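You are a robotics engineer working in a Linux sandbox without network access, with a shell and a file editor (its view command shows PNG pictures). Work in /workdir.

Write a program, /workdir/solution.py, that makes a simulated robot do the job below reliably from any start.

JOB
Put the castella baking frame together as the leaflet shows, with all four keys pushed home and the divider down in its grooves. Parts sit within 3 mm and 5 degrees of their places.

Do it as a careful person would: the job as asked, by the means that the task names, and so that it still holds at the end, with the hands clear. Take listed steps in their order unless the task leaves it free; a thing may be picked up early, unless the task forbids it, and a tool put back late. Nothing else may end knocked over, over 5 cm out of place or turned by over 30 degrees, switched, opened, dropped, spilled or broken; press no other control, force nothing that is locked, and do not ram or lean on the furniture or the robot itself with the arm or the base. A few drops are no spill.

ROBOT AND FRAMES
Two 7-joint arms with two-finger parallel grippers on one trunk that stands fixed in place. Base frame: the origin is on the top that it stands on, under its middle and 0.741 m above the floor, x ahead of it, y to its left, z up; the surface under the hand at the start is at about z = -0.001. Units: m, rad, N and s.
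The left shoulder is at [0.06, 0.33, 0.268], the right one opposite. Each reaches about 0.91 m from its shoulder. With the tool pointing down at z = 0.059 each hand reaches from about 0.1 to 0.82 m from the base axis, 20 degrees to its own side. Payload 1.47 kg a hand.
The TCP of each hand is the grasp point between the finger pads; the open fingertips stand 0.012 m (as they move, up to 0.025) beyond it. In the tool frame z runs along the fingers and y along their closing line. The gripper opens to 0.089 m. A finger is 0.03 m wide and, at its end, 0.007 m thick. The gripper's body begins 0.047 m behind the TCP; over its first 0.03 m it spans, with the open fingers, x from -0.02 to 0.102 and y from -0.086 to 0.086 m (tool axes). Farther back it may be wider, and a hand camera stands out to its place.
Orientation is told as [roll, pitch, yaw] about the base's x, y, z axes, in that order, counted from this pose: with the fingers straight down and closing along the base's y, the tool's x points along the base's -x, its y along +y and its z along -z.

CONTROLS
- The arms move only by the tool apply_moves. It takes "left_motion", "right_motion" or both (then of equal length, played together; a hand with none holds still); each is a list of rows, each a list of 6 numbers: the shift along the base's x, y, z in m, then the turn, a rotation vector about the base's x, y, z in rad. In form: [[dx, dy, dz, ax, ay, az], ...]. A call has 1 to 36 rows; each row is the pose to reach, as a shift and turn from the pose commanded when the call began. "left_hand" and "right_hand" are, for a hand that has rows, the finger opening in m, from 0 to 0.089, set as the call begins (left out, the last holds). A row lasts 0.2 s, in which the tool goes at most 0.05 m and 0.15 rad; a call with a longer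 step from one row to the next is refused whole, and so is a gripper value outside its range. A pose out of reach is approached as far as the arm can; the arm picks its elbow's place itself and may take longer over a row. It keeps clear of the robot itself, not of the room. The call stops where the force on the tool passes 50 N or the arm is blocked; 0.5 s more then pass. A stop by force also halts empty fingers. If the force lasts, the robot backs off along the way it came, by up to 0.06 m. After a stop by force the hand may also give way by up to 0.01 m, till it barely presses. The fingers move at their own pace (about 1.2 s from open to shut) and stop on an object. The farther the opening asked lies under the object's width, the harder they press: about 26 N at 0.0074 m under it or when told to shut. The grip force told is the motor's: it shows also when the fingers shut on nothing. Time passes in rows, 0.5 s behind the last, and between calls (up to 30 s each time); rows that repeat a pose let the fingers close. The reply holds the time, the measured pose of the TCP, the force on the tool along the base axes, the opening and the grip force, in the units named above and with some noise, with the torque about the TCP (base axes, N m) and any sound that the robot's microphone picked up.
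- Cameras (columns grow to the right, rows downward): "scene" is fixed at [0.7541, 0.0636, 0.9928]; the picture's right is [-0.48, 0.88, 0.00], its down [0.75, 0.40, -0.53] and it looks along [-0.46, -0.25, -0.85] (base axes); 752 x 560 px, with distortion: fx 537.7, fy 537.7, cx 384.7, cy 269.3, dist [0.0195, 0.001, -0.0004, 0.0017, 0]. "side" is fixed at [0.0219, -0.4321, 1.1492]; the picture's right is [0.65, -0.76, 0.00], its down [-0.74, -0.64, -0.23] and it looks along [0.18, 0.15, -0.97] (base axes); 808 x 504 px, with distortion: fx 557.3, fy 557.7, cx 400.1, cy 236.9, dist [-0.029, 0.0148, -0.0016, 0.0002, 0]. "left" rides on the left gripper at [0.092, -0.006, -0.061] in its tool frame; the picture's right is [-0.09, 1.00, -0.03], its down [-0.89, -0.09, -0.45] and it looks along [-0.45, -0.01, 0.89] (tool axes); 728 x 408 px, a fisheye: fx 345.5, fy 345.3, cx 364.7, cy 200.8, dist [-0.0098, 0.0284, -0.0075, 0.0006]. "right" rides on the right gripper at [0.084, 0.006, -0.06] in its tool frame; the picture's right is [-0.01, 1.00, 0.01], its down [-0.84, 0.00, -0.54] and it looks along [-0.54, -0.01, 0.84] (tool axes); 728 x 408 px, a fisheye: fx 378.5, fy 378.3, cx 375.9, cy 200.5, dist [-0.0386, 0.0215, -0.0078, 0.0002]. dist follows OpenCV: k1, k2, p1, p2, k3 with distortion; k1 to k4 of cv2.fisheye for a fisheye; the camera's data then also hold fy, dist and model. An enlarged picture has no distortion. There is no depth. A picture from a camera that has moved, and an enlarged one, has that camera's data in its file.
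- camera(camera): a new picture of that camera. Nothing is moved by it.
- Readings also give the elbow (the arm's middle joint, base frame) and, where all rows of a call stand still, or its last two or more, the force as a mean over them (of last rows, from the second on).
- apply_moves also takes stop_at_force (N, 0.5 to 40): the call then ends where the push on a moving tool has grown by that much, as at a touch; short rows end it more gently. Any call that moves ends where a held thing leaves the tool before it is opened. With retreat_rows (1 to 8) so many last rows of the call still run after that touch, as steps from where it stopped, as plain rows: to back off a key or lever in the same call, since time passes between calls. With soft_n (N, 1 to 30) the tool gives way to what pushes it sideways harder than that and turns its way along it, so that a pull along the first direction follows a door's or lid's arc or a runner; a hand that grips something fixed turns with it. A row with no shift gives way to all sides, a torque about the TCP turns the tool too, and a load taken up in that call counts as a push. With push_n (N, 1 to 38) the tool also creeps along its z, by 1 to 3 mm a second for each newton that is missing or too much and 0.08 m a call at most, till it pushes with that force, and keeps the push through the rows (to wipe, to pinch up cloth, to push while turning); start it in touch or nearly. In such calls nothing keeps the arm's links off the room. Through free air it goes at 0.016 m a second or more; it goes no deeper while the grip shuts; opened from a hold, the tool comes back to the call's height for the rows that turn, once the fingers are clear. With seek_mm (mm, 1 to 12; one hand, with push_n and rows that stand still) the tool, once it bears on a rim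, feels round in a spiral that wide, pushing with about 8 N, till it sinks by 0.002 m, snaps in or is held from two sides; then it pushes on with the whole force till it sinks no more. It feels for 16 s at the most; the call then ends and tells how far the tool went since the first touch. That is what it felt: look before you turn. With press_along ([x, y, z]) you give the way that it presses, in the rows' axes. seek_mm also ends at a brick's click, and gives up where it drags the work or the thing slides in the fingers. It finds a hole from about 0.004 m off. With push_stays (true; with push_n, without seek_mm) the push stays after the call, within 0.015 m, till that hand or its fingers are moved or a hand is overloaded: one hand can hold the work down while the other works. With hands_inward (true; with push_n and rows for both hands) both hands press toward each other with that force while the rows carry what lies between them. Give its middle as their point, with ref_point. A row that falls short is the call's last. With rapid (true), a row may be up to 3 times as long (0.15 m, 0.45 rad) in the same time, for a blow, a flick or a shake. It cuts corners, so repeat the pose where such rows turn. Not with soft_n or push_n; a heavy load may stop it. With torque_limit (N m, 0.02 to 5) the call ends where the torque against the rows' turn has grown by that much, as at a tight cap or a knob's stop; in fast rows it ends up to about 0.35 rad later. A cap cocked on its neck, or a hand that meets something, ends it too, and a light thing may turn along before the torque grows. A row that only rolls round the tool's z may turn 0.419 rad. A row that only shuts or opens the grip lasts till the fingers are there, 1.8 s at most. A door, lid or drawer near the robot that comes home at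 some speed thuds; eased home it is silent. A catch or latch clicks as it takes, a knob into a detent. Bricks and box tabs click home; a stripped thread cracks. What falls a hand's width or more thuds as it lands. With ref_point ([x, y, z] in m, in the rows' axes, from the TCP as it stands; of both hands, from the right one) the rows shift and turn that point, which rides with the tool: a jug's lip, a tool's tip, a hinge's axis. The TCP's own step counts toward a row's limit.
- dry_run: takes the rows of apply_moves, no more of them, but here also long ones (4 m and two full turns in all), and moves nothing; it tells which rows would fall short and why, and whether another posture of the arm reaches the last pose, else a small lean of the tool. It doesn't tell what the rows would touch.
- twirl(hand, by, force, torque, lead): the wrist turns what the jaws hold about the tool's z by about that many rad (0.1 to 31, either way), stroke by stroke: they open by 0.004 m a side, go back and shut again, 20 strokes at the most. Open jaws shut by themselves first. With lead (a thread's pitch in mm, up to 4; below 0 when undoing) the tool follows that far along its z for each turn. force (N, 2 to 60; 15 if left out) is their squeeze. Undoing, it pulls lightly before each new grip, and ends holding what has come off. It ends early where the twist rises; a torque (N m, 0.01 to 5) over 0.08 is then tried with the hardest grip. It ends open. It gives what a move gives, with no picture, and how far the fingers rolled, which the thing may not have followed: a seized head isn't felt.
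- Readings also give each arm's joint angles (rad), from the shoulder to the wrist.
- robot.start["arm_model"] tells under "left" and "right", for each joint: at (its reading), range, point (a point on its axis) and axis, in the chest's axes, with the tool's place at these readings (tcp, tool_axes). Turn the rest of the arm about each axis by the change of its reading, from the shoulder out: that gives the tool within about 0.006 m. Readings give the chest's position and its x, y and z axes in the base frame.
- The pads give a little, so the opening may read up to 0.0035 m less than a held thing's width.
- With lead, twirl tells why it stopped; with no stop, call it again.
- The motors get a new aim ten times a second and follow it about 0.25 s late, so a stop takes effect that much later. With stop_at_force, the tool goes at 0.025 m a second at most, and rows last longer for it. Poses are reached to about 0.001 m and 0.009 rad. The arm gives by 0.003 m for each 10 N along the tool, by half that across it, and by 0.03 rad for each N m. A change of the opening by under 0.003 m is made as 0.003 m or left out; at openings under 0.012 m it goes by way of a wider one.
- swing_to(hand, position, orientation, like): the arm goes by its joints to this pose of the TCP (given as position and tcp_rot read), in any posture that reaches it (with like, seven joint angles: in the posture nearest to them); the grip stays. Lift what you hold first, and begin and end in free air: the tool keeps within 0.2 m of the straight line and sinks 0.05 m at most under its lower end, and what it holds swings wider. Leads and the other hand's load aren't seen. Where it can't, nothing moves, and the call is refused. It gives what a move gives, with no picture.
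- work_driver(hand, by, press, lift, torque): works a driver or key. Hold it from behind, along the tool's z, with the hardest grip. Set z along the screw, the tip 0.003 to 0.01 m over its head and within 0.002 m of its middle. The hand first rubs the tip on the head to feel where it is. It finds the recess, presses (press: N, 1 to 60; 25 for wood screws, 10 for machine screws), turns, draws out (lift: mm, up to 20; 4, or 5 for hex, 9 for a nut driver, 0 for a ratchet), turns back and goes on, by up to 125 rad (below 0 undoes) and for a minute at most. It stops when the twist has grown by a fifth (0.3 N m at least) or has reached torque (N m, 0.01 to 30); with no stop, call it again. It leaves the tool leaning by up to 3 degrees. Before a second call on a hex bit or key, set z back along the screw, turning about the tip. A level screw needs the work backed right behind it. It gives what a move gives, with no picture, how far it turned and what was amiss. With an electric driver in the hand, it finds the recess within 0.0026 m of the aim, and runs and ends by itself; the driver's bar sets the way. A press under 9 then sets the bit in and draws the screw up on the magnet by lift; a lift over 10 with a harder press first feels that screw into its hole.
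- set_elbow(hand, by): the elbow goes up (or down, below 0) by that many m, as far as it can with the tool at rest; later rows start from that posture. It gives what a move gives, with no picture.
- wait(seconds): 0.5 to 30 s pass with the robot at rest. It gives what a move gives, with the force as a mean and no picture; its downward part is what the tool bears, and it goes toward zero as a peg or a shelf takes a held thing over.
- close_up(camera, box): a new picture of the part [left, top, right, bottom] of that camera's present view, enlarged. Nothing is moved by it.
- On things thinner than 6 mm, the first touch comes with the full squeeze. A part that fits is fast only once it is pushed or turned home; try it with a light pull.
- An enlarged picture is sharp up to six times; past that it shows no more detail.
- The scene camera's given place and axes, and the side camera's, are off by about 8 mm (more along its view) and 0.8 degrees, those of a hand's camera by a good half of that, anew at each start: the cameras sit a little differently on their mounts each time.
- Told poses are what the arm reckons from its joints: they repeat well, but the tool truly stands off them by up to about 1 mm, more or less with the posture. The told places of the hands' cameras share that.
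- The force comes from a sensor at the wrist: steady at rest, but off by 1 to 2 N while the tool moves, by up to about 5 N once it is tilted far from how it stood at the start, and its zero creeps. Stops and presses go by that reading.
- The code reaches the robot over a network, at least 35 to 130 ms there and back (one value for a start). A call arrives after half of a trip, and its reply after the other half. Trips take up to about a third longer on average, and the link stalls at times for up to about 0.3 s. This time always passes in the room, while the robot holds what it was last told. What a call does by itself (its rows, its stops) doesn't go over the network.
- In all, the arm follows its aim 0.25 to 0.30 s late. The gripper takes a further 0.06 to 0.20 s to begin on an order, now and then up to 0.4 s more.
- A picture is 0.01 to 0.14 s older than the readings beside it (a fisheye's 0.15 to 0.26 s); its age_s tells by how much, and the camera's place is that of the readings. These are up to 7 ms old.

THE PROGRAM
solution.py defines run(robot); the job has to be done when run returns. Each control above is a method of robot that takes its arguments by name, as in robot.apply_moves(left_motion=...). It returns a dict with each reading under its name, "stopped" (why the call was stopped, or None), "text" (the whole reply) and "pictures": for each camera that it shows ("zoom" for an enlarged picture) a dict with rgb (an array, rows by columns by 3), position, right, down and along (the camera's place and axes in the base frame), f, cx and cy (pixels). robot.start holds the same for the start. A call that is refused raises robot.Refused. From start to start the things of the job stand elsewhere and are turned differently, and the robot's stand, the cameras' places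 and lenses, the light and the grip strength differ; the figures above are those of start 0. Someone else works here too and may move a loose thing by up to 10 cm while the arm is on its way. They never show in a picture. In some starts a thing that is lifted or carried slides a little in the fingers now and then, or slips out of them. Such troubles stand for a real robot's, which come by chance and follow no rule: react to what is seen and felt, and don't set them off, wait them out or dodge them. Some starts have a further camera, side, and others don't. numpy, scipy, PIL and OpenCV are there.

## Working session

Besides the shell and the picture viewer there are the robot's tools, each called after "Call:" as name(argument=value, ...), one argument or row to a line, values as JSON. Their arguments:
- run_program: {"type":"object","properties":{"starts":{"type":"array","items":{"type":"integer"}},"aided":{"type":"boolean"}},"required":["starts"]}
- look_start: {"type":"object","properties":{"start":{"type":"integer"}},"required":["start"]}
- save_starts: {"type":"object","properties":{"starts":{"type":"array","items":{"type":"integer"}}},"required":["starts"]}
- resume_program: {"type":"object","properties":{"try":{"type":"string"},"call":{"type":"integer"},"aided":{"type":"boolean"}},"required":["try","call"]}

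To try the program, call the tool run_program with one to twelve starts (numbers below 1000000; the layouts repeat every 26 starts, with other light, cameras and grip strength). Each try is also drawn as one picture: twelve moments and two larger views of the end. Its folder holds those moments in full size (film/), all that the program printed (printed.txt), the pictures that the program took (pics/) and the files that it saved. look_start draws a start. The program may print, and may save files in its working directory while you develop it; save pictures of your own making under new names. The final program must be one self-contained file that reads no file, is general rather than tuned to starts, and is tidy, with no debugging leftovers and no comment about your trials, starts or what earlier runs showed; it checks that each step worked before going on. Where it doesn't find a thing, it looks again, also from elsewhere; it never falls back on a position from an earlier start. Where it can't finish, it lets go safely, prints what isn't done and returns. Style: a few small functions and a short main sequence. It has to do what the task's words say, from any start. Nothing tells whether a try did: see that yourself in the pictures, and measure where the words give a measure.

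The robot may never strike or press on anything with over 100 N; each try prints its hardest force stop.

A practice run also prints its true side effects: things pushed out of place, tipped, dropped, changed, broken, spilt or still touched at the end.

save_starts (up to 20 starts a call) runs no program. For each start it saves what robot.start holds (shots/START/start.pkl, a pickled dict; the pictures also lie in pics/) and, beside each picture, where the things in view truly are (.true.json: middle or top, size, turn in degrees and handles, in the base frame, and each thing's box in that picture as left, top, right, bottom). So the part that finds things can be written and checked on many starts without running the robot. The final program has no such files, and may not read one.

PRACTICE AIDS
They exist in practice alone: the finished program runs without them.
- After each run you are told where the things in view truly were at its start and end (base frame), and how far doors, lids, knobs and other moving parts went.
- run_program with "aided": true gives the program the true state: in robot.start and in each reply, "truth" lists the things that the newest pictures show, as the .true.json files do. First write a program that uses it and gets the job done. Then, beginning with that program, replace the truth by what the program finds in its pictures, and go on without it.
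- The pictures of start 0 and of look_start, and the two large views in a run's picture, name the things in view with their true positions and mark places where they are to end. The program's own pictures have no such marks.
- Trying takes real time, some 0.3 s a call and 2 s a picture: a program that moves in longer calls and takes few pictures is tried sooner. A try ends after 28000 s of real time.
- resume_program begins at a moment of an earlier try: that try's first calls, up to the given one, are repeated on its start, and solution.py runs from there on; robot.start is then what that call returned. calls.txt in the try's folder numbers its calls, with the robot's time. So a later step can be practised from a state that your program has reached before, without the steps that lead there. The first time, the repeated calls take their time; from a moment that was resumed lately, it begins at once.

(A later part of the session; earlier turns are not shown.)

```bash
cd /workdir && cat dev/p4_vision.py
```

```text
from p3_robot import *


# ---------------------------------------------------------------- fitting parts to pictures

CERTAIN = 0.6       # the support at which a part counts as seen
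STANDING = pose(turn=[NIL])
LYING = pose(turn=np.array([X, -X, Y, -Y]) * np.pi / 2)
SLIDING = np.diag([0.01, 0.01, 0, 0, 0, 0.1])
FREE = np.diag([0.01, 0.01, 0.005, 0.1, 0.1, 0.3])
IN_FINGERS = np.diag([0.005, 0.001, 0.005, 0.015, 0.1, 0.015])


def find_edges(cell, view, part, solid, reach):
    """Looks across the part's visible edges for those in the picture.

    Returns the indices and places of the edge points, the directions looked in, how far off the
    picture's edges lie, how clear they are, and the size of a pixel there.
    """
    points = apply(part.T, part.shape.points * cell.scale)
    tangents, inward = (v @ part.T[:3, :3].T for v in (part.shape.tangents, part.shape.inward))
    across = np.cross(tangents, unit(points - place(view.T)))
    index = np.flatnonzero(view.sees(points, solid) & (norm(across, axis=1) > 0.25))
    if len(index) < 4:
        return None
    points, across = points[index], (unit(across) * np.where(dot(across, inward) < 0, -1, 1)[:, None])[index]
    outline = dot(across, inward[index]) > 0.7
    points += across * (part.shape.bevels[index] * outline * np.median(abs(across @ part.T[:3, :3]), 1))[:, None]
    pixels, beside, ahead = view.project(np.array([points, points + across * MM, points + tangents[index] * MM]))[0]
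    grain = MM / norm(beside - pixels, axis=1)
    span = np.clip(reach / grain, 1.8, 30)[:, None]
    steps = np.arange(-int(span.max()) - 4, int(span.max()) + 5)
    grid = pixels[:, None] + steps[:, None] * unit(beside - pixels)[:, None]
    colour = sum(cv2.remap(view.rgb, (grid + k * unit(ahead - pixels)[:, None]).astype(np.float32), None,
                           cv2.INTER_LINEAR, borderMode=cv2.BORDER_REPLICATE) for k in (-1.5, 0, 1.5)) / 3
    slope = norm(colour[:, 2:] - colour[:, :-2], axis=2)
    before, here, after = slope[:, :-2], slope[:, 1:-1], slope[:, 2:]
    contrast = here / (norm(colour[:, 2:-2], axis=2) + 60)
    wood = np.maximum(sample(view.wood, grid), 0.7 * (part.shape is KEY) * (colour.max(2) < 70))
    clear = contrast ** 2 / (contrast ** 2 + 0.05 ** 2) * wood[:, 4:] * (1 - 0.3 * wood[:, :-4])
    offset = steps[2:-2] + (after - before) / np.maximum(4 * here - 2 * before - 2 * after, 1e-6)
    clear *= (here > before) & (here >= after) & (abs(offset) < span)
    best = np.arange(len(index)), np.argmax(clear * np.exp(-(steps[2:-2] / span) ** 2), axis=1)
    return index, points, across, offset[best].clip(-40, 40) * grain, clear[best], grain


def freedom(cell, part):
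    """How the part may be off its pose, as columns of shifts and turns."""
    for hand in cell.hands:
        if hand.load is part and not part.resting:
            return np.kron(np.eye(2), hand.T[:3, :3]) @ IN_FINGERS
    return SLIDING if part.resting else FREE


def fit(cell, views, parts, reaches, fixed=(), calibrate=False):
    """Moves the parts and nudges the views till their edges agree, looking so many mm far in each round.

    The fixed views stay put. To calibrate, the cameras' errors, the board's level and the parts'
    scale are fitted too.
    """
    spreads = {part: freedom(cell, part) for part in parts}
    spreads[cell] = np.diag([0.02, 0.1, 0, 0, 0, 0]) * calibrate
    for view in views:
        spreads[view] = np.diag([0.7, 0.7, 0.7, 1.8, 1.8, 1.8]) * MM * (view not in fixed)
        spreads[view.camera] = np.diag([8, 8, 8, 14, 14, 14]) * MM * calibrate
    slots = {owner: np.arange(6) + 6 * k for k, owner in enumerate(spreads)}
    state = np.concatenate([np.linalg.pinv(spreads[o]) @ getattr(o, "error", np.zeros(6)) for o in spreads])
    for reach in np.array(reaches) * MM:
        normal, pull, solid = np.eye(len(state)), -state, cell.solid({*cell.parts, *parts})
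        for view, part in itertools.product(views, parts):
            if found := find_edges(cell, view, part, solid, reach):
                _, points, across, miss, clear, grain = found
                lens, lever = view.T, points - place(part.T)
                blind = -np.c_[across, np.cross(points - place(lens), across)]
                growth = dot(across, lever + Z * part.resting * (part.T[2, 3] - cell.level)) / cell.scale
                effects = {part: np.c_[across, np.cross(lever, across)], view: blind,
                           view.camera: blind @ np.kron(np.eye(2), lens[:3, :3]),
                           cell: np.c_[across[:, 2] * part.resting, growth, np.zeros((len(points), 4))]}
                effect = np.hstack([effects[owner] @ spreads[owner] for owner in effects])
                weight = clear / (1 + (miss / np.hypot(0.4 * grain, 0.3 * reach)) ** 2) / np.hypot(1.5 * grain, MM) ** 2
                slot = np.concatenate([slots[owner] for owner in effects])
                normal[np.ix_(slot, slot)] += effect.T * weight @ effect
                pull[slot] += effect.T * weight @ miss
        step = np.linalg.solve(normal, pull)
        state += step
        for owner, spread in spreads.items():
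            owner.nudge(spread @ step[slots[owner]])
        for part in {*cell.parts, *parts}:
            part.T = cell.settled(part.shape, part.T) if calibrate and part.resting else part.T


def support(cell, views, part):
    """How well the pictures bear the part out, from 0 to 1, and on how many edge points that rests."""
    hits, counts, solid = np.zeros(3), np.zeros(3), cell.solid({*cell.parts, part})
    for view in views:
        if found := find_edges(cell, view, part, solid, MM):
            index, _, _, miss, clear, grain = found
            kind = abs(part.shape.tangents[index]).argmax(1)
            hits += np.bincount(kind, np.minimum(clear / 0.5, 1) * (abs(miss) < np.hypot(grain, 0.5 * MM)), 3)
            counts += np.bincount(kind, minlength=3)
    weights = np.sqrt(counts)
    return hits / np.maximum(counts, 1) @ weights / max(weights.sum(), 1), counts.sum()


# ---------------------------------------------------------------- searching for parts

def edge_field(view, blur):
    """The direction (as a doubled angle) and clearness of the wood's edges around each pixel."""
    bright = norm(view.rgb, axis=2) + 60
    gx, gy = (cv2.Sobel(view.rgb, cv2.CV_32F, *order) / 4 for order in ((1, 0), (0, 1)))
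    field = np.dstack([dot(gx, gx) - dot(gy, gy), 2 * dot(gx, gy)])
    field *= (cv2.dilate(view.wood, np.ones((3, 3))) / (norm(field, axis=2) + (0.08 * bright) ** 2))[..., None]
    return cv2.GaussianBlur(field, (0, 0), blur) * max(1, blur / 1.5)


def rating(cell, views, shape, at):
    """A function that rates poses of the shape near a place by the edges and wood that the pictures show."""
    fields = [edge_field(view, np.clip(2 * MM * view.focal[0] / norm(at - place(view.T)), 1.2, 7)) for view in views]
    kind = abs(shape.tangents).argmax(1)
    odds = np.bincount(kind)[kind] ** -0.5
    picked = np.random.default_rng(0).choice(len(kind), 64, replace=False, p=odds / odds.sum())
    local = np.concatenate([shape.points[picked], shape.points[picked] + MM * shape.tangents[picked], shape.inside[:24]])

    def rate(poses):
        points, total, looks = apply(poses, local * cell.scale).astype(np.float32), 0, 0.5
        for view, field in zip(views, fields):
            pixels, seen = view.project(points)
            x, y = np.moveaxis(unit(pixels[:, 64:128] - pixels[:, :64]), -1, 0)
            edges = dot(sample(field, pixels[:, :64]), np.stack([y * y - x * x, -2 * x * y], -1)).clip(0)
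            bare = 1 - sample(view.maybe_wood, pixels[:, 128:])
            total += (edges * seen[:, :64]).mean(1) - 0.5 * (bare * seen[:, 128:]).mean(1)
            looks += seen.mean(1)
        return total / looks

    return rate


def evolve(poses, rate, shape, spread, rounds=6):
    """The best distinct poses that come of varying the best of these again and again."""
    rng, scores = np.random.default_rng(0), rate(poses)
    for k in range(rounds + 1):
        order = np.argsort(-scores)[:600]
        marks = np.c_[place(poses[order]), (abs(poses[order, :3, :3]) * shape.half).reshape(-1, 9)]
        beaten = np.tril(norm(marks[:, None] - marks, axis=2) < 8 * MM, -1).any(1)
        kept = order[~beaten][:max(4, 24 - 4 * k)]
        if k == rounds:
            return poses[kept]
        steps = rng.normal(size=(300 // len(kept), len(kept), 6)) @ spread.T * 0.6 * 0.72 ** k
        young = moved(poses[kept], steps[..., :3], steps[..., 3:]).reshape(-1, 4, 4)
        poses, scores = np.concatenate([poses[kept], young]), np.r_[scores[kept], rate(young)]


class Hull:
    """The cubes over the board that look like wood in all pictures, or all but a few."""
    CUBE = 0.005

    def __init__(self, cell, views, slack):
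        corner = np.r_[-cell.board_half - 0.14, cell.level - cell.board[2, 3] - 0.012]
        self.T, self.size = cell.board @ pose(corner), (np.r_[-2 * corner[:2], 0.16] / self.CUBE).astype(int)
        cubes = np.argwhere(np.ones(self.size - 2)) + 1
        points, misses = apply(self.T, cubes * self.CUBE).astype(np.float32), np.zeros(len(cubes))
        for view in views:
            pixels, seen = view.project(points)
            misses += seen * (1 - sample(cv2.dilate(view.maybe_wood, np.ones((slack, slack))), pixels) ** 2)
            cubes, points, misses = (a[misses < 2.5] for a in (cubes, points, misses))
        hits = []
        for view in views:
            (pixels, seen), rays = view.project(points), points - place(view.T)
            behind = points + rays * ((cell.level - points[:, 2]) / np.minimum(rays[:, 2], -MM))[:, None]
            hits.append(seen * sample(view.wood * (1 - view.hidden), pixels) ** 2 * cell.on_board(behind, -0.11))
        kept = np.sum(hits, 0) > 1
        self.cubes, self.points, self.misses, self.hits = cubes[kept], points[kept], misses[kept], np.array(hits)[:, kept]
        self.cell, self.views, self.odds = cell, views, np.zeros(self.size)

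    def focus_on(self, shape):
        """Rates each cube by the shape's wood seen through it that no known thing accounts for."""
        known = np.concatenate([grown(self.cell.bulk(self.cell.parts), 1.5 * MM), self.cell.furniture[:1]])
        fresh, red, looks = 0, 0, 0.5
        for view, hit in zip(self.views, self.hits):
            (pixels, seen), rays = view.project(self.points), self.points - place(view.T)
            ahead = first_hit(place(view.T), unit(rays), known)
            seen = seen * (ahead > norm(rays, axis=1)) * (1 - sample(view.hidden, pixels))
            fresh += hit * np.where(np.isinf(ahead), 1, 0.1)
            red += seen * sample(view.redwood, pixels)
            looks += seen
        inside = np.any([(abs((self.points - box[3]) @ box[:3].T) < box[4]).all(1) for box in known], 0)
        odds = (red / looks) ** 2 * (1 - 0.5 ** self.hits.sum(0)) if shape is KEY else 1 - 0.5 ** fresh
        self.odds[tuple(self.cubes.T)] = odds * 0.45 ** self.misses * ~inside

    def fill(self, shape, poses):
        cubes = np.rint(apply(inv(self.T) @ poses, shape.inside * self.cell.scale) / self.CUBE).astype(int)
        return self.odds[tuple(np.moveaxis(cubes.clip(0, self.size - 1), -1, 0))].mean(-1)

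    def guesses(self, shape, faces, resting, count=40000):
        """Poses of the shape, on one of these faces, that lie well inside the hull."""
        rng, odds = np.random.default_rng(0), self.odds[tuple(self.cubes.T)] ** 3 + 1e-9
        if not len(odds):
            raise Setback(f"no {shape.name} is in sight")
        at = rng.choice(self.points, count, p=odds / odds.sum()) + rng.normal(0, 3 * MM, (count, 3))
        poses = pose(at, Z * rng.uniform(0, 2 * np.pi, (count, 1))) @ rng.choice(faces, count) @ pose(-shape.bulk[0, 3])
        poses = self.cell.settled(shape, poses) if resting else poses
        return poses[np.argsort(-self.fill(shape, poses))[:1500]]


def best_fit(cell, views, shape, poses, resting, reaches=(5, 4, 3, 2, 1), calibrate=False):
    """The part that fits the pictures best from one of the poses, and its support."""
    tuned = [cell, *views, *cell.cameras.values()]
    before, results = [vars(owner).copy() for owner in tuned], []
    for T in poses:
        part = Part(shape, T, resting)
        fit(cell, views, [part], reaches, calibrate=calibrate)
        results.append((part, support(cell, views, part)[0], [vars(owner).copy() for owner in tuned]))
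        for owner, values in zip(tuned, before):
            vars(owner).update(values)
    part, score, after = max(results, key=lambda result: result[1])
    for owner, values in zip(tuned, after if calibrate else before):
        vars(owner).update(values)
    return part, score


def find(cell, views, hull, shape, **fitting):
    """The likeliest part of this shape among the wood that no known part accounts for, and its support."""
    lying = LYING if shape is KEY else LYING[:2]
    stances = (STANDING, True), (lying, True), (np.concatenate([STANDING, lying]), False)
    hull.focus_on(shape)
    best = None, -1
    for faces, resting in (*stances, (pose(turn=Rotation.random(2000, 0).as_rotvec()), False)):
        guesses = hull.guesses(shape, faces, resting)
        rate = rating(cell, views, shape, place(guesses[0]))
        poses = evolve(guesses, lambda T: rate(T) + 0.4 * hull.fill(shape, T), shape, SLIDING if resting else FREE)
        part, _ = best_fit(cell, views, shape, poses[:3], resting, **fitting)
        best = max(best, best_fit(cell, views, shape, part.T @ shape.similar, resting, (2, 1, 1)), key=lambda r: r[1])
        if best[1] > CERTAIN + 0.05 or fitting:
            break
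    return best


# ---------------------------------------------------------------- looking

KIT = [SIDE, SIDE, HOLDER, END, END, DIVIDER, KEY, KEY, KEY, KEY]


def overview(cell, count):
    """Pictures of the whole board from both hands and from the fixed cameras."""
    views = []
    for hand in cell.hands:
        hand.other.park()
        spots = np.linspace(-0.36, 0.36, count)[:, None] * X + cell.rng.normal(0, 0.02, (count, 3)) + 0.04 * Z
        views += scan(hand, apply(cell.board, spots), 0.34, 0.28)
    cell.hands[-1].park()
    return views + [cell.picture(name) for name in cell.cameras if name not in ("left", "right")]


def inspect(cell, spot, count):
    """Close pictures of a spot from both hands."""
    views = []
    for hand in cell.hands:
        hand.other.park()
        views += scan(hand, [spot] * count, 0.2, cell.level + 0.16)
    return views


def calibrate(cell):
    """Finds the board, and learns the cameras' errors and the parts' size from one long side."""
    views = overview(cell, 5)
    cell.find_bench(views)
    cell.parts, cell.scale, cell.level = [], 1.0, cell.board[2, 3]
    for camera in cell.cameras.values():
        camera.error = np.zeros(6)
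    side, score = find(cell, views, Hull(cell, views, 7), SIDE, reaches=(14, 12, 10, 8, 6, 5, 4, 3, 2, 2), calibrate=True)
    if score < CERTAIN:
        raise Setback("no long side is in sight")
    cell.parts = [side]
    take_stock(cell, views)
    middle = np.mean([hand.shoulder for hand in cell.hands], 0) + 0.35 * X
    views += inspect(cell, min((place(part.T) for part in cell.parts), key=lambda at: norm(at - middle)), 4)
    fit(cell, views, cell.parts, (4, 3, 2, 2, 1, 1), calibrate=True)
    cell.calibrated = True


def take_stock(cell, views):
    """Searches the pictures for the parts that are not known, and looks closer where they leave doubt."""
    hull = Hull(cell, views, 3 if cell.calibrated else 5)
    for k, shape in enumerate(KIT):
        if len(cell.of(shape)) <= KIT[:k].count(shape):
            part, score = find(cell, views, hull, shape)
            if score < CERTAIN:
                views += inspect(cell, place(part.T), 2)
                hull = Hull(cell, views, 3)
                part, score = find(cell, views, hull, shape)
            note("found", shape.name, place(part.T), part.T[2, :3], score)
            if score < CERTAIN:
                raise Setback(f"a {shape.name} is nowhere to be seen")
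            cell.parts.append(part)
            if not cell.calibrated and shape is not KEY:
                fit(cell, views, cell.parts, (6, 4, 3, 2), calibrate=True)
                hull = Hull(cell, views, 3) if shape is HOLDER else hull


def relocate(cell, views, part):
    """Fits the part anew, searching around where it was."""
    turns = part.shape.similar[:2 if part.shape is KEY else 1]
    spread = freedom(cell, part)
    guesses = moved(part.T, *np.split(cell.rng.normal(size=(400, 6)) @ spread.T, 2, 1))
    guesses = evolve((guesses[:, None] @ turns).reshape(-1, 4, 4), rating(cell, views, part.shape, place(part.T)),
                     part.shape, spread)
    trials, expected = [], part.T @ turns
    for part.T in [*expected, *guesses[:2]]:
        fit(cell, views, [part], (3, 2, 2, 1, 1), views)
        score, count = support(cell, views, part)
        surprise = norm(change(expected, part.T) @ np.linalg.pinv(spread).T, axis=1)
        trials.append((score * count / (count + 5) - 0.05 * surprise.min() - 0.02 * surprise.argmin(), part.T))
    note("    relocate", part.shape.name, [t[0] for t in trials])
    part.T = max(trials, key=lambda trial: trial[0])[1]


def refit(cell, views, parts, fixed=()):
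    fit(cell, views, [part for part in parts if part.resting and part.shape is not KEY], (5, 4, 3, 2, 1), fixed)
    for part in parts:
        relocate(cell, views, part)
    fit(cell, views, parts, (2, 1, 1), fixed)


def survey(cell):
    """Finds out where every part is."""
    if not cell.calibrated:
        return calibrate(cell)
    views = overview(cell, 4)
    refit(cell, views, cell.parts)
    record(cell, views, cell.parts)
    cell.parts = [part for part in cell.parts if support(cell, views, part)[0] > CERTAIN + 0.08]
    take_stock(cell, views)


def look(hand, parts, watched=False):
    """Measures these parts and the hand's load with its camera, and with the other hand's if that is watching."""
    cell, load = hand.cell, hand.load
    views = [cell.picture(owner.name) for owner in (hand, hand.other)[:1 + watched]]
    parts = [part for part in cell.parts if part is load or part in parts and support(cell, views, part)[1] > 40]
    before = [part.T for part in parts]  # debug
    refit(cell, views, parts, views[:1])
    record(cell, views, parts, before)
    for part in parts if load else cell.parts:
        inside = apply(part.T, part.shape.inside * cell.scale)
        wood = sample(views[0].wood, views[0].project(inside[views[0].sees(inside, cell.furniture)])[0])
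        if (support(cell, views, part)[0] < CERTAIN) if part in parts else (1 - wood).sum() > 0.4 * len(inside):
            raise Setback(f"a {part.shape.name} is not where it was")
    if load:
        hand.hold = inv(hand.T) @ load.T


def watch(hand, spot):
    """Has the other hand look at the spot under this one from the side; returns whether it can."""
    cell, watcher = hand.cell, hand.other
    tools = moved(hand.aim, Z * np.c_[[-0.09, -0.045, 0]])
    swept = np.concatenate(hand.body(tools, hand.joints(tools), 0.04))
    screens = np.concatenate([hand.standing(), cell.solid(part for part in cell.parts if part is not hand.load)])

    def dislike(angles, eyes):
        body = watcher.body(eyes @ inv(watcher.bracket), angles, watcher.opening)
        free = np.isinf(first_hit(spot, -axis(eyes, 2), screens)) & (gap(body, swept, 0.025) >= 0.025)
        return np.where(free, 0.05 * norm(angles - watcher.angles, axis=1) - 4 * abs(axis(eyes, 2) @ axis(hand.aim, 1)), np.inf)

    return aim_camera(watcher, spot, 0.2, dislike)


def study(hand, parts):
    """Measures how the parts stand to each other, in one picture from above."""
    def dislike(angles, eyes):
        return 0.1 * norm(angles - hand.angles, axis=1) + np.arccos(-eyes[:, 2, 2].clip(-1, 1))

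    hand.other.park()
    if not aim_camera(hand, np.mean([place(part.T) for part in parts], 0), 0.27, dislike):
        raise Setback(f"the {hand.name} hand finds no place to look from")
    look(hand, parts)
```

```bash
cd /workdir && cat dev/p5_handling.py dev/dbg.py
```

```text
from p4_vision import *


# ---------------------------------------------------------------- gripping and carrying

HOVER = 0.065
Grasp = collections.namedtuple("Grasp", "approach hold width opening cost")


def grasps(cell, shape, T):
    """All ways to grip a part that lies at T, as one Grasp of arrays, the best first.

    approach is the open tool's pose in the part's frame, hold the part's pose in the shut tool's
    frame. They differ where the tool leans out to reach a plank, which then tips to the fingers.
    """
    middle, half = shape.bulk[0, 3:] * cell.scale
    up, found = np.argmax(abs(T[2, :3])), []
    for across in (k for k in range(3) if k != up and half[k] < 0.04):
        y, z, width = np.eye(3)[across], -np.eye(3)[up] * np.sign(T[2, up]), 2 * half[across]
        extent = np.clip(half[3 - up - across] - (0.014 if up == 2 else 0.004), 0, 0.09)
        rolls = (0, 0.18, -0.18, 0.32, -0.32, 0.46, -0.46) if up == 2 else (0,)
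        offset, pitch, share, roll, spare, flip = choices(
            np.linspace(-extent, extent, 1 + 2 * int(np.ceil(extent / 0.023))),
            (0, 0.3, -0.3, 0.55, -0.55, 0.8, -0.8), (0.95, 0.72, 0.5)[:3 if up == 2 else 1], rolls,
            (0.018, 0.011, 0.006), (0, np.pi))
        depth = np.minimum(share * half[2], 2 * half[up] - 2 * MM - 0.015 * np.sin(abs(pitch)))
        grip = (framed(middle - z * half[up], np.cross(y, z), y, z) @ pose(offset * X + depth * Z, pitch * Y)
                @ pose(-fingertip(width) * Z, flip * Z))
        opening = np.minimum(width + spare + 0.09 * abs(roll), WIDEST)
        cost = abs(offset) * 14 + abs(pitch) * 1.5 + abs(roll) * 8 + (1 - share) * 2.5 + 0.008 / spare + 60 * width
        found.append((pose(-0.004 * abs(roll) * z, roll * np.cross(y, z)) @ grip, inv(grip),
                      np.full(len(grip), width), opening[:, 0], cost[:, 0]))
    if not found:
        raise Setback(f"the {shape.name} offers no grip")
    every = Grasp(*map(np.concatenate, zip(*found)))
    every.cost[:] += cell.rng.exponential(cell.unrest, len(every.cost))
    return pick(every, np.argsort(every.cost))


def pick(every, index):
    return Grasp(*(column[index] for column in every))


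def within_reach(hand, tools):
    steep = tools[..., 2, 2] < -0.6
    steep[steep] = hand.reaches(tools[steep]) & hand.reaches(moved(tools[steep], HOVER * Z))
    return steep


def room_from_above(hand, tools, openings, obstacles):
    """The least clearance on the way straight down to each tool pose."""
    room = np.zeros(len(tools))
    for opening in np.unique(openings):
        ways = moved(tools[openings == opening, None], Z * np.c_[[0, 0.3, 0.6, 1]] * HOVER)
        room[openings == opening] = hand.room(ways, opening, obstacles).min(1)
    return room


def free_grasps(hand, shape, T, obstacles):
    """The hand's grasps, square to the faces, that are in reach and free on a part at T."""
    every = grasps(hand.cell, shape, T)
    every = pick(every, near(every.approach @ every.hold, np.eye(4), MM, 0.01))
    every = pick(every, within_reach(hand, T @ every.approach))
    return pick(every, room_from_above(hand, T @ every.approach, every.opening, obstacles) > 1.5 * MM)


def plan_carry(cell, part, goals, start=None):
    """A hand, a grasp and one of the goals such that the part can be taken up and put there."""
    start = part.T if start is None else start
    every = grasps(cell, part.shape, start)
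    takes, puts = start @ every.approach, goals[:, None] @ inv(every.hold)
    others, plans = cell.bulk(p for p in cell.parts if p is not part), []
    for hand in cell.hands:
        obstacles = np.concatenate([others, hand.other.parked])
        usable = np.flatnonzero(within_reach(hand, takes))
        pairs = np.argwhere(within_reach(hand, puts[:, usable]).T)
        for first in range(0, len(pairs), 120):
            k, goal = usable[pairs[first:first + 120, 0]], pairs[first:first + 120, 1]
            room = room_from_above(hand, takes[k], every.opening[k],
                                   np.concatenate([obstacles, placed(start, part.shape.bulk, cell.scale)]))
            room = np.minimum(room, room_from_above(hand, puts[goal, k], every.opening[k], obstacles))
            cost = every.cost[k] + 0.003 / room.clip(1e-6, 0.01) + (1 + puts[goal, k, 2, 2])
            best = np.argmin(cost)
            if room[best] > 0.8 * MM:
                plans.append((cost[best], hand, pick(every, k[best]), goals[goal[best]]))
                break
    if not plans:
        raise Setback(f"neither hand can take the {part.shape.name} to its place")
    return min(plans, key=lambda plan: plan[0])[1:]


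def backed_off(approach):
    """Tool poses on the way out of a grasp, along the tool."""
    return approach[..., None, :, :] @ pose(-Z * HOVER * np.c_[[0, 0.5, 1]])


def meeting_place(cell, part, giver, give, receive):
    """A pose of the part, low over a free stretch of the board, at which the hands can hold it in these two grasps."""
    level = Rotation.align_vectors([-Z], [axis(give.approach + receive.approach, 2)])[0].as_rotvec()
    x, y, z, turn = choices(np.arange(-0.36, 0.37, 0.06), (-0.06, 0, 0.06), (0.07, 0.11, 0.16, 0.22), np.arange(0, 6.2, np.pi / 8))
    spots = cell.board @ pose(x * X + y * Y + z * Z, turn * Z) @ pose(turn=level)
    ways = {giver: backed_off(give.approach), giver.other: backed_off(receive.approach)}
    others = cell.bulk(p for p in cell.parts if p is not part)
    for hand, way in ways.items():
        spots = spots[hand.reaches(spots[:, None] @ way, -0.1).all(1)]
        spots = spots[hand.room(spots[:, None] @ way, WIDEST, others).min(1) > 0.015]
    spots = spots[gap(placed(spots, part.shape.bulk, cell.scale), np.concatenate([others, cell.furniture, cell.ground])) > 0.025]
    below = gap(placed(cell.settled(part.shape, spots), part.shape.bulk, cell.scale), others, 0.1)
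    for spot in spots[np.argsort(spots[:, 2, 3] - below)][:60]:
        a, b = (hand.body(spot @ way, hand.joints(spot @ way), 0.04) for hand, way in ways.items())
        if min(gap(a[:, -3:], b[0], 0.04).min(), gap(b[:, -3:], a[0], 0.04).min()) >= 0.04:
            return spot
    return None


def plan_hand_over(cell, part, goals):
    """A hand and its grasp to take the part up, the other's grasp to put it at a goal, where they meet, and that goal."""
    def grippers(every):
        return np.array([np.concatenate(placed(backed_off(approach), np.concatenate([fingers(opening), PALM])))
                         for approach, opening in zip(every.approach, every.opening)])

    others, pairs = cell.bulk(p for p in cell.parts if p is not part), []
    for giver in cell.hands:
        gives = pick(free_grasps(giver, part.shape, part.T, others), slice(80))
        for goal in goals[:4 if len(gives.cost) else 0]:
            receives = pick(free_grasps(giver.other, part.shape, goal, others), slice(80))
            receiving = grippers(receives)
            for k, giving in enumerate(grippers(gives) if len(receiving) else ()):
                room = gap(receiving, giving, 0.02)
                pairs += [(gives.cost[k] + receives.cost[j] + 0.01 / room[j], giver, pick(gives, k), pick(receives, j), goal)
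                          for j in np.flatnonzero(room > 0.003)]
    for _, giver, give, receive, goal in sorted(pairs, key=lambda pair: pair[0])[:30]:
        if (spot := meeting_place(cell, part, giver, give, receive)) is not None:
            return giver, give, receive, spot, goal
    raise Setback(f"the {part.shape.name} cannot be passed from hand to hand")


def take(hand, part, grasp, back=Z):
    """Looks at the part from close by, moves in around it and grips it."""
    if abs(hand.opening - grasp.opening) > 0.002:
        hand.set_opening(grasp.opening)
    hand.travel(moved(part.T @ grasp.approach, HOVER * back))
    planned = part.T
    look(hand, [part])
    if not near(planned @ part.shape.similar, part.T, 0.008, 0.2).any():
        raise Setback(f"the {part.shape.name} has been moved")
    part.T = min(part.T @ part.shape.similar, key=lambda T: norm(change(planned, T)))
    tool = part.T @ grasp.approach
    hand.glide(moved(tool, 0.04 * back), pause=1)
    if hand.glide(tool, stop_at_force=6) or not near(hand.T, tool, 0.003, 0.05):
        raise Setback(f"the fingers met something beside the {part.shape.name}")
    hand.set_opening(0)
    note("grip", part.shape.name, hand.opening, grasp.width, hand.reading("ft_force"))
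    if not -0.004 < hand.opening - grasp.width < 0.002:
        hand.set_opening(grasp.opening)
        raise Setback(f"the fingers did not close on the {part.shape.name}")
    hand.load, hand.hold, hand.width = part, grasp.hold, hand.opening


def take_up(hand, part, grasp):
    note("lift", part.shape.name, hand.name, grasp.cost, grasp.opening, place(grasp.approach), axis(grasp.approach, 2))
    hand.other.park()
    take(hand, part, grasp)
    part.resting = False
    hand.check_load()


def withdraw(hand):
    """Draws the fingers straight up, clear of all the parts."""
    hand.glide(moved(hand.aim, Z * max(hand.cell.level + 0.14 - hand.aim[2, 3], 0.02)), 0.015)


def release(hand, opening):
    hand.load = None
    hand.set_opening(opening)


def free_spots(cell, part, close_to):
    """Poses in which the part could be left on the board, clear of the frame's site, the best first."""
    x, y, turn = choices(np.arange(-0.42, 0.42, 0.015), np.arange(-0.15, 0.151, 0.015), np.arange(0, 6.2, np.pi / 12))
    stance = LYING[0] if part.shape is KEY else STANDING[0]
    spots = cell.settled(part.shape, cell.board @ pose(x * X + y * Y, turn * Z) @ stance)
    spots = spots[cell.on_board(apply(spots, np.c_[[0.7, -0.7]] * part.shape.bulk[0, 4] * cell.scale), 0.012).all(1)]
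    solids = placed(spots, part.shape.bulk, cell.scale)
    others = np.concatenate([cell.bulk(p for p in cell.parts if p is not part), cell.furniture, TRUNK])
    room = np.minimum(gap(solids, cell.site) + 0.012, gap(solids, others))
    span = np.min([norm((place(spots) - hand.shoulder)[:, :2], axis=1) for hand in cell.hands], 0)
    cost = norm(change(spots, close_to) * [1, 1, 1, 0, 0, 0.05], axis=1) - 10 * room + 3 * (abs(span - 0.44) - 0.16).clip(0)
    return spots[room > 0.012][np.argsort(cost[room > 0.012])]


def stop_over(cell, part, goals):
    """Moves the part to a place from which a new grasp can take it to one of the goals."""
    for spot in free_spots(cell, part, goals[0])[:400:10]:
        if attempt(plan_carry, cell, part, spot[None]) and attempt(plan_carry, cell, part, goals, spot):
            return carry(cell, part, spot[None])


def hand_over(cell, part, goals):
    """One hand takes up a part that has fallen over and passes it, turned upright, to the other."""
    giver, give, receive, spot, goal = plan_hand_over(cell, part, goals)
    note("hand over", place(spot), place(receive.approach), axis(receive.approach, 2))
    take_up(giver, part, give)
    giver.travel(spot @ inv(giver.hold))
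    look(giver, [])
    take(giver.other, part, receive, -axis(part.T @ receive.approach, 2))
    release(giver, give.opening)
    giver.glide(backed_off(giver.aim)[-1], 0.015)
    giver.park()
    return giver.other, receive, goal


def lift(cell, part, goals):
    """Gets the part into a grip that suits one of the goals; returns the hand, the grasp and that goal."""
    plan = attempt(plan_carry, cell, part, goals)
    if not plan and abs(part.T[2, 2]) < 0.9:
        return hand_over(cell, part, goals)
    if not plan:
        stop_over(cell, part, goals)
    hand, grasp, goal = plan or plan_carry(cell, part, goals)
    take_up(hand, part, grasp)
    return hand, grasp, goal


def set_down(hand, goal, opening):
    """Stands the hand's load on the board."""
    part = hand.load
    hand.travel(moved(goal, 0.03 * Z) @ inv(hand.hold))
    look(hand, [])
    hand.glide(moved(goal, 0.012 * Z) @ inv(hand.hold), 0.01)
    hand.glide(goal @ inv(hand.hold), 0.002, stop_at_force=4)
    if not near(part.T, goal, 0.008, 0.1):
        raise Setback(f"something is under the {part.shape.name}")
    part.T, part.resting = goal, True
    release(hand, opening)
    withdraw(hand)


def carry(cell, part, goals):
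    """Moves the part to one of these poses on the board."""
    hand, grasp, goal = lift(cell, part, (goals[:, None] @ part.shape.alike).reshape(-1, 4, 4))
    set_down(hand, goal, grasp.opening)


def let_go(hand):
    """Leaves what the hand holds on the nearest free place, and draws the hand up."""
    cell, part = hand.cell, hand.load
    if part and not part.resting:
        x, y = choices(np.linspace(-0.3, 0.3, 31), np.linspace(-0.3, 0.3, 31))
        spots = cell.settled(part.shape, moved(part.T, x * X + y * Y))
        tools = moved(spots, 0.03 * Z) @ inv(hand.hold)
        free = within_reach(hand, tools) & cell.on_board(place(spots), 0.04) & (hand.present_room(tools) > 0.025)
        attempt(set_down, hand, spots[np.argmin(np.hypot(x, y)[:, 0] + ~free)], hand.opening + 0.012)
    if hand.load and not part.resting:
        hand.glide(cell.settled(part.shape, part.T) @ inv(hand.hold), stop_at_force=3)
    if hand.load:
        release(hand, hand.opening + 0.01)
    if hand.aim[2, 3] < cell.level + 0.135:
        withdraw(hand)


# ================= development only
import pickle, time, traceback
np.set_printoptions(precision=2, suppress=True, linewidth=200)
DBG = dict(calls=0, truth=[], log=[], t0=time.time(), looks=0, quiet=False)
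SHAPES = {'long frame side': SIDE, 'short frame end': END, 'loaf divider': DIVIDER, 'frame key': KEY, 'key holder': HOLDER}


def note(*a):
    def f(x):
        if isinstance(x, (float, np.floating)):
            return '%.3g' % x
        if isinstance(x, list) and x and isinstance(x[0], (float, np.floating)):
            return str(np.array(x))
        return str(x)
    if not DBG['quiet']:
        print('#%d' % DBG['calls'], *map(f, a), flush=True)


def true_error(part):
    c = [t for t in DBG['truth'] if SHAPES.get(t['name']) is part.shape and 'size' in t]
    if not c:
        return None
    t = min(c, key=lambda t: norm(t['centre'] - place(part.T)))
    yaw = np.degrees(np.arctan2(part.T[1, 0], part.T[0, 0])) - t['yaw'] - (0 if part.shape is SIDE else 90)
    return np.r_[(place(part.T) - t['centre']) / MM, (yaw + 90) % (360 if part.shape is KEY else 180) - 90, t['tilt']].round(1)


def state_of(cell):
    return dict(parts=[(p.shape.name, p.T.copy(), p.resting) for p in cell.parts], level=cell.level, scale=cell.scale,
                board=(cell.board, cell.board_half, cell.furniture), calibrated=cell.calibrated,
                base=cell.parts.index(cell.base) if cell.base in cell.parts else None,
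                cams={n: (c.error, c.tint) for n, c in cell.cameras.items()},
                hands=[(cell.parts.index(h.load) if h.load in cell.parts else None, h.hold, h.aim, h.nest, h.parked) for h in cell.hands],
                reply={k: v for k, v in cell.reply.items() if k != 'pictures'})


def restore(cell, s):
    by = {x.name: x for x in SHAPES.values()}
    cell.parts = [Part(by[n], T, r) for n, T, r in s['parts']]
    cell.level, cell.scale, cell.calibrated = s['level'], s['scale'], s['calibrated']
    cell.board, cell.board_half, cell.furniture = s['board']
    cell.base = None if s['base'] is None else cell.parts[s['base']]
    for n, (e, t) in s['cams'].items():
        cell.cameras[n].error, cell.cameras[n].tint = e, t
    for h, (k, *rest) in zip(cell.hands, s['hands']):
        h.load = None if k is None else cell.parts[k]
        h.hold, h.aim, h.nest, h.parked = rest
    cell.reply = s['reply']


def record(cell, views, parts, before=None):
    note('look', views[0].camera.name, len(views), 'pic', len(DBG['log']), 'view', views[-1].error / MM)
    for p, T in zip(parts, before or [p.T for p in parts]):
        note('    ', p.shape.name, 'moved', (change(T, p.T) / MM).round(1), 'sup %.2f/%d' % support(cell, views, p), 'err', true_error(p))


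class Spy:
    def __init__(self, robot):
        self.robot, self.start, self.Refused = robot, robot.start, robot.Refused

    def __getattr__(self, name):
        def call(**arguments):
            DBG['calls'] += 1
            reply = getattr(self.robot, name)(**arguments)
            if reply.get('pictures'):
                DBG['truth'] = reply.get('truth', [])
                DBG['log'].append((DBG['calls'], reply['pictures'], DBG['truth'], state_of(DBG['cell'])))
            if reply.get('stopped'):
                note('STOP', name, reply['stopped'])
            for row in reply.get('text', '').splitlines():
                if 'sound' in row.lower() or 'heard' in row.lower():
                    note('SOUND', row)
            return reply
        return call


_cell_init, _run = Cell.__init__, run


def _init(self, robot):
    DBG['cell'] = self
    _cell_init(self, robot)


Cell.__init__ = _init


def run(robot):
    import io, contextlib
    out = io.StringIO()
    try:
        with contextlib.redirect_stdout(out):
            _run(Spy(robot))
    except Exception:
        out.write(traceback.format_exc()[-900:])
    open('notes.txt', 'w').write(out.getvalue())
    pickle.dump((robot.start, DBG['log']), open('log.pkl', 'wb'))
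    print(*[row[:200] for row in out.getvalue().splitlines() if not row.startswith('#')][-14:], sep='\n')
    print('calls', DBG['calls'], 'pictures', len(DBG['log']), 'real %.0f cpu %.0f' % (time.time() - DBG['t0'], time.process_time()))
```

```bash
cd /workdir && cat dev/p6_assembly.py; cat dev/build.sh; cat tmp/all.sh; cat tmp/ed.py
```

```text
from p5_handling import *


# ---------------------------------------------------------------- the frame

class Seat:
    """Where a part belongs in the frame (mm and quarter turns), and from how far off it is slid there."""

    def __init__(self, shape, at, quarters, run=0, limits=(3, 2.5, 2, 0.06)):
        self.shape, self.at, self.turn = shape, np.array(at) * MM, Z * quarters * np.pi / 2
        self.run, self.limits = run * MM, limits

    def pose(self, cell, frame=None, out=0.0):
        frame = cell.base.T @ pose(0.064 * cell.scale * Y) if frame is None else frame
        return frame @ pose((self.at + out * self.run * Y) * cell.scale, self.turn)

    def facing(self, cell, part, out=0.0):
        """The seat's pose, turned the way round that the part is."""
        poses = self.pose(cell, out=out) @ self.shape.alike
        return poses[np.argmin(norm(change(poses, part.T), axis=1))]

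    def holds(self, cell, limits=None):
        """The part that is within the limits (mm along, across and up the frame, and rad) of the seat, if any."""
        for part in cell.of(self.shape):
            way = change(self.facing(cell, part), part.T)
            if (np.r_[abs(way[:3] @ cell.base.T[:3, :3]) / MM, norm(way[3:])] < (limits or self.limits)).all():
                return part
        return None

    def zone(self, cell, frame=None):
        """The room that the part and the fingers beside it pass through."""
        half = abs(pose(turn=self.turn)[:3, :3]) @ self.shape.half
        low, high = (self.at - half) / MM - 16, (self.at + half + self.run * Y) / MM + 16
        return placed(MIDDLE.pose(cell, frame) @ pose(turn=-MIDDLE.turn), boxes(*np.c_[low, high]), cell.scale)


FIRST_SIDE = Seat(SIDE, (0, -64, 0), 0)
ENDS = [Seat(END, (x, 0, 0), 1, run=66) for x in (-100, 100)]
SECOND_SIDE = Seat(SIDE, (0, 64, 0), 2, run=64, limits=(1.3, 2, 2, 0.02))
KEYS = [Seat(KEY, (x, 84 * s, 17.5), s, limits=(8, 8, 2, 0.2)) for x, s in ((-100, -1), (100, 1), (100, -1), (-100, 1))]
MIDDLE = Seat(DIVIDER, (0, 0, 0), 1, limits=(5, 5, 1.8, 0.1))
WALLS = [FIRST_SIDE, *ENDS, SECOND_SIDE]
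ROUNDS = 7


def plan_joint(cell, seat, frame, start, obstacles):
    """Grasps for one hand to steady the first side while the other slides a part from `start` to its seat."""
    base, goal = FIRST_SIDE.pose(cell, frame), seat.pose(cell, frame)
    stroke = axis(base, 1) * dot(axis(base, 1), place(goal) - place(start))

    def usable(hand, shape, T, shifts):
        every = grasps(cell, shape, T)
        square = near(every.approach @ every.hold, np.eye(4), MM, 0.01) & (every.opening > every.width + 0.012)
        every = pick(every, square)
        tools = moved((T @ every.approach)[:, None], shifts)
        kept = within_reach(hand, tools[:, :2]).all(1)
        for k in range(len(shifts[:2])):
            kept[kept] = room_from_above(hand, tools[kept, k], every.opening[kept], obstacles) > 0.003
        return pick(every, kept), hand.body(tools[kept], hand.joints(tools[kept]), 0.04)

    best = np.inf,
    for worker in cell.hands:
        pushes, pushing = usable(worker, seat.shape, start, np.array([stroke, NIL, stroke + HOVER * Z, HOVER * Z]))
        stays, staying = usable(worker.other, SIDE, base, np.array([NIL]))
        awkward = stays.cost + 20 * abs(place(stays.approach)[:, 0] - seat.at[0])
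        for k in np.argsort(awkward):
            better = np.flatnonzero(1.5 * pushes.cost + awkward[k] < best[0])
            for stage in range(4):
                better = better[gap(pushing[better, stage], staying[k, 0], 0.018) >= 0.018] if len(better) else better
            for j in better[:1]:
                best = 1.5 * pushes.cost[j] + awkward[k], worker, pick(pushes, j), pick(stays, k)
    if np.isinf(best[0]):
        raise Setback(f"the hands have no room to slide the {seat.shape.name} home")
    return best


def plan_site(cell):
    """The long side to begin with and the frame's pose: in reach of both hands, with the fewest parts to move."""
    x, y, quarter = choices(np.arange(-0.3, 0.3, 0.02), np.arange(-0.07, 0.071, 0.014), np.arange(4))
    sides, ends = cell.of(SIDE), cell.of(END)
    frames = cell.settled(SIDE, cell.board @ pose(x * X + y * Y, quarter * np.pi / 2 * Z))
    frames = np.concatenate([frames, [upright(side) @ pose(0.064 * cell.scale * Y) for side in sides]])
    feet = np.array([(x, y, 0) for x in (-115, 115) for y in (-80, 140)]) * MM * cell.scale
    zones = np.stack([seat.zone(cell, frames) for seat in WALLS], 1)
    fixed = np.concatenate([grown(cell.bulk(cell.of(HOLDER)), 0.02), TRUNK, *(hand.column for hand in cell.hands)])
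    free = (cell.on_board(apply(frames, feet), 0.008).all(1) & (gap(zones, fixed) > 0).all(1)
            & (gap(zones, cell.furniture) > -0.008).all(1) & (frames[:, 2, 2] > 0.99))
    frames, zones = frames[free], zones[free]
    crossing = {part: gap(zones, cell.bulk([part])) < 0 for part in cell.parts}
    spans = np.array([norm((place(frames) - hand.shoulder)[:, :2], axis=1) for hand in cell.hands])
    sites = []
    for (first, second), pair, order in itertools.product(*map(itertools.permutations, (sides, ends, (1, 2)))):
        turns = {part: k for k, part in enumerate((first, *pair, second))}
        moves = sum(crossing[part][:, [0, *order, 3][:turns.get(part, 4)]].any(1) for part in cell.parts)
        cost = moves + ~near(FIRST_SIDE.pose(cell, frames), upright(first), MM, 0.01) + 60 * ((spans - 0.47) ** 2).sum(0)
        sites += [(cost[k], k, first) for k in np.argsort(cost)[:60]]
    plans, tried = [], []
    for cost, k, first in sorted(sites, key=lambda site: site[0]):
        if len(plans) < 4 and not any(near(frames[k], frames[j], 0.045, 0.3) for j in tried):
            tried.append(k)
            if strain := attempt(rehearse, cell, frames[k]):
                plans.append((cost + 0.25 * strain, first, frames[k]))
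            note("site", cost, strain, place(frames[k]), axis(frames[k], 1))
    if not plans:
        raise Setback("there is no place to build the frame")
    return min(plans, key=lambda plan: plan[0])[1:]


def rehearse(cell, frame):
    """How awkward it would be to build the frame at this pose."""
    for seat in KEYS:
        tools = moved(seat.pose(cell, frame) @ KEY.similar @ DOWN, 0.05 * Z)
        if not any(within_reach(hand, tools).all() for hand in cell.hands):
            raise Setback("a key hole is out of reach")
    fixed = cell.bulk(cell.of(HOLDER) + cell.of(KEY))
    return sum(plan_joint(cell, seat, frame, seat.pose(cell, frame, 1), fixed)[0] for seat in WALLS[1:])


def upright(part):
    """The part's pose, taken the way round that has its z axis upward."""
    poses = part.T @ part.shape.alike
    return poses[np.argmax(poses[:, 2, 2])]


def make_room(cell, seat, frame, part):
    """Moves whatever else stands in the seat's zone to a free place on the board."""
    cell.site = np.concatenate([wall.zone(cell, frame) for wall in (*WALLS, MIDDLE)])
    for other in loose(cell):
        if other is not part and gap(cell.bulk([other]), seat.zone(cell, frame)) < -0.003:
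            spots = free_spots(cell, other, other.T)
            if not len(spots):
                raise Setback(f"there is no free place for the {other.shape.name}")
            carry(cell, other, spots[:60:5])


def on_track(cell, seat):
    """The part that stands ready for its seat or is partly in it."""
    return cell.base and seat.holds(cell, (14, seat.run / MM + 24, 3, 0.2))


def built(cell):
    """The walls that are in the frame or on their way into it."""
    return [part for seat in WALLS if (part := on_track(cell, seat))]


def loose(cell):
    """The parts that are neither in the frame nor in the holder."""
    return [part for part in cell.parts if part not in built(cell) and part.shape is not HOLDER
            and not (part.shape is KEY and part.T[2, 2] > 0.9)]


def find_frame(cell):
    """Takes as the frame's first side the one with the most walls at it, once it has any."""
    def walls_at(side):
        side.T, cell.base = upright(side), side
        return len(built(cell)) + 0.1 * sum(bool(seat.holds(cell)) for seat in ENDS) + 0.05 * (side is former)

    former = cell.base
    if walls_at(max(cell.of(SIDE), key=walls_at)) < 2:
        cell.base = None


def lay_first_side(cell):
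    """Step 1: one long side stands where there is room to build."""
    if not cell.base:
        side, frame = plan_site(cell)
        if not near(FIRST_SIDE.pose(cell, frame), upright(side), MM, 0.01):
            make_room(cell, FIRST_SIDE, frame, side)
            carry(cell, side, FIRST_SIDE.pose(cell, frame)[None])
        side.T, cell.base = upright(side), side


def join(cell, seats):
    """Steps 2 and 3: each part is stood in front of its seat and slid home."""
    while open_seats := [seat for seat in seats if not seat.holds(cell)]:
        def bother(choice):
            seat, part = choice
            return (sum(gap(cell.bulk([other]), seat.zone(cell)) < -0.003 for other in loose(cell) if other is not part)
                    + 3 * min(gap(cell.bulk([part]), wall.zone(cell)) for wall in open_seats))

        ready = [(seat, on_track(cell, seat)) for seat in open_seats if on_track(cell, seat)]
        spare = [part for part in loose(cell) if part.shape is seats[0].shape]
        seat, part = ready[0] if ready else min(itertools.product(open_seats, spare), key=bother)
        make_room(cell, seat, None, part)
        if not ready:
            carry(cell, part, seat.pose(cell, out=1)[None])
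        slide_home(cell, seat, part)


def way_home(cell, seat, part):
    """The poses that the part slides through. The second side goes on askew, so as to catch one tenon after the other."""
    goal, (along, outward) = seat.facing(cell, part), cell.base.T[:3, :2].T
    out = dot(outward, place(part.T) - place(goal))
    way = [moved(goal, outward * out)]
    if seat is SECOND_SIDE and out > 0.036 * cell.scale:
        ends = [on_track(cell, end).T for end in ENDS]
        tips = [place(T) + axis(T, 0) * np.sign(dot(axis(T, 0), outward)) * 0.1125 * cell.scale for T in ends]
        asides, outs = (tips - place(goal)) @ along - np.array([-0.1, 0.1]) * cell.scale, (tips - place(goal)) @ outward
        note("tips", asides / MM, outs / MM)
        way = []
        for aside, depths in zip(asides.repeat(2), np.array([(-6, -15), (8, -6), (8, -6), (12, 10)]) * MM):
            first, second = outs - depths
            way.append(moved(goal, along * aside + outward * (first + second) / 2, Z * (second - first) / 0.2 / cell.scale))
    return way + [moved(goal, outward * min(out, 0.015)), moved(goal, -0.0015 * outward)]


def slide_home(cell, seat, part):
    """One hand steadies the first side while the other slides the part along the board into its seat."""
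    cost, hand, push, stay = plan_joint(cell, seat, None, part.T, cell.bulk(p for p in cell.parts if p is not part))
    note("joint", hand.name, cost, place(push.approach), axis(push.approach, 2), place(stay.approach), axis(stay.approach, 2))
    study(hand.other, built(cell))
    way = np.array(way_home(cell, seat, part)) @ inv(part.T)
    take(hand.other, cell.base, stay)
    take(hand, part, push)
    for tool in way @ hand.aim:
        stopped = hand.glide(tool, 0.003, stop_at_force=7)
        note("slid", bool(stopped), change(tool, hand.T) / MM, hand.reading("ft_force"), hand.other.reading("ft_force"))
        if stopped:
            break
    release(hand, push.opening)
    release(hand.other, stay.opening)
    withdraw(hand)
    withdraw(hand.other)
    study(hand, built(cell))
    if not seat.holds(cell):
        raise Setback(f"the {part.shape.name} did not go home")


def key_hole(cell, seat):
    """Where the key belongs, going by the tenon and the side that it sits between."""
    T = seat.pose(cell)
    end, side = (min(cell.of(shape), key=lambda part: norm(place(part.T) - place(T))) for shape in (END, SIDE))
    off_end, off_side = (dot(place(T) - place(part.T), axis(part.T, 1)) for part in (end, side))
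    return moved(T, -off_end * axis(end.T, 1) - (off_side + 0.02 * cell.scale) * axis(side.T, 1))


def grooves(cell):
    """Where the divider belongs, going by the two grooves."""
    a, b = (place(side.T) for side in cell.of(SIDE))
    return framed((a + b) / 2, unit(b - a), np.cross(Z, unit(b - a)), Z)


def lower_into(hand, seat, where, stages, opening):
    """Lowers the load to where(), through the stages (mm aside and above), and pushes it home; the other hand watches."""
    cell, part = hand.cell, hand.load

    def tool(aside, above):
        return moved(where() @ pose(aside * MM * X), above * MM * cell.scale * Z) @ inv(hand.hold)

    walls, (hover, mouth, entered) = built(cell), stages
    for _ in range(5):
        hand.travel(tool(*hover))
        watched = watch(hand, place(part.T) - part.shape.half[2] * Z)
        look(hand, walls, watched)
        note("aim", watched, change(hand.aim, tool(*hover)) / MM)
        if near(hand.aim, tool(*hover), 0.012, 0.15):
            hand.glide(tool(*hover), 0.004)
            if not any(hand.glide(tool(*stage), step, stop_at_force=5) for stage, step in ((mouth, 0.004), (entered, 0.0015))):
                break
            note("blocked", change(where(), part.T) / MM, hand.reading("ft_force"))
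            hand.glide(tool(*hover), 0.008)
    else:
        raise Setback(f"the {part.shape.name} does not enter its place")
    hand.glide(tool(0, -3), 0.003, stop_at_force=14)
    note("pushed", change(where(), part.T) / MM, hand.reading("ft_force"))
    release(hand, opening)
    hand.glide(moved(hand.aim, hover[1] * MM * Z), 0.015)
    look(hand, walls + [part], watched)
    note("seated", change(where(), part.T) / MM)
    if not seat.holds(cell):
        raise Setback(f"the {part.shape.name} did not go home")
    part.T, part.resting = where(), True


def insert_keys(cell):
    """Step 4: the keys go down through the tenons, flat side to the frame."""
    while open_seats := [seat for seat in KEYS if not seat.holds(cell)]:
        holes = np.array([key_hole(cell, seat) for seat in open_seats])
        spare = [key for key in cell.of(KEY) if all(key is not seat.holds(cell) for seat in KEYS)]
        key = min(spare, key=lambda key: norm(place(holes - key.T), axis=1).min() + cell.rng.exponential(cell.unrest))
        hand, grasp, _ = lift(cell, key, holes)
        hand.glide(moved(hand.aim, 0.06 * Z), 0.012)
        look(hand, [])
        tools = holes @ inv(hand.hold)
        room = room_from_above(hand, tools, np.full(len(tools), grasp.opening), cell.bulk(p for p in cell.parts if p is not key))
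        seat = open_seats[np.argmax(room.clip(max=0.004) + within_reach(hand, tools))]
        lower_into(hand, seat, lambda: key_hole(cell, seat), ((2, 72), (1, 45), (0.7, 31)), grasp.opening)


def insert_divider(cell):
    """Step 5: the divider goes down its grooves."""
    if not MIDDLE.holds(cell):
        hand, grasp, goal = lift(cell, cell.of(DIVIDER)[0], grooves(cell) @ DIVIDER.alike)
        flip = inv(grooves(cell)) @ goal
        lower_into(hand, MIDDLE, lambda: grooves(cell) @ flip, ((0, 84), (0, 74), (0, 60)), grasp.opening)


def undone(cell):
    """The names of the parts that are not in their places."""
    return [seat.shape.name for seat in (*WALLS, *KEYS, MIDDLE) if not (cell.base and seat.holds(cell))]


def run(robot):
    cell = Cell(robot)
    cell.find_bench([cell.view(name, picture) for name, picture in robot.start["pictures"].items()])
    for _ in range(ROUNDS):
        try:
            survey(cell)
            find_frame(cell)
            if not undone(cell):
                break
            lay_first_side(cell)
            join(cell, ENDS)
            join(cell, [SECOND_SIDE])
            insert_keys(cell)
            insert_divider(cell)
        except Setback as setback:
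            note("SETBACK", *(f.name for f in traceback.extract_tb(setback.__traceback__)[1:]))
            print(f"Setback: {setback}.")
            cell.unrest += 0.03
            for hand in cell.hands:
                attempt(let_go, hand)
    for hand in cell.hands:
        attempt(hand.park)
    print(f"Not in place: {', '.join(undone(cell))}." if undone(cell) else "The frame is together.")
#!/bin/bash
# usage: build.sh [extra files]  -> solution.py
cd /workdir; cat dev/p[0-9]_*.py "$@" | grep -v '^from p[0-9]_' > solution.py
export OMP_NUM_THREADS=1; P=${1:-tmp/fake.py}
python $P 0 2 4 6 8 10 12 14 16 18 20 22 24 > tmp/f1.txt 2>&1 & python $P 1 3 5 7 9 11 13 15 17 19 21 23 25 > tmp/f2.txt 2>&1; wait
cat tmp/f1.txt tmp/f2.txt | awk '!/ ok / || /False/' | cut -c1-260; echo ok: $(cat tmp/f1.txt tmp/f2.txt | grep -c ' ok ')
import re
def sub(f,a,b,n=1):
    s=open(f).read(); assert s.count(a)>=1,(f,a); assert n==0 or s.count(a)==n,(f,a,s.count(a)); open(f,'w').write(s.replace(a,b))
def fn(f,name,text):
    """replace a top-level def/class, or a method given as Class.method"""
    L=open(f).read().split('\n'); i=0; ind=''
    for part in name.split('.'):
        if i: ind='    '
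        i=next(k for k in range(i,len(L)) if re.match(rf'{ind}(def|class) {part}\b',L[k]))
    j=i+1
    while j<len(L) and (not L[j].strip() or L[j].startswith(ind+' ')): j+=1
    while not L[j-1].strip(): j-=1
    if not text:
        while j<len(L) and not L[j].strip(): j+=1
    open(f,'w').write('\n'.join(L[:i]+(text.strip('\n').split('\n') if text else [])+L[j:]).rstrip('\n')+'\n')
P1,P2,P3,P4,P5,P6=['dev/'+n for n in('p1_geometry.py','p2_views.py','p3_robot.py','p4_vision.py','p5_handling.py','p6_assembly.py')]
```

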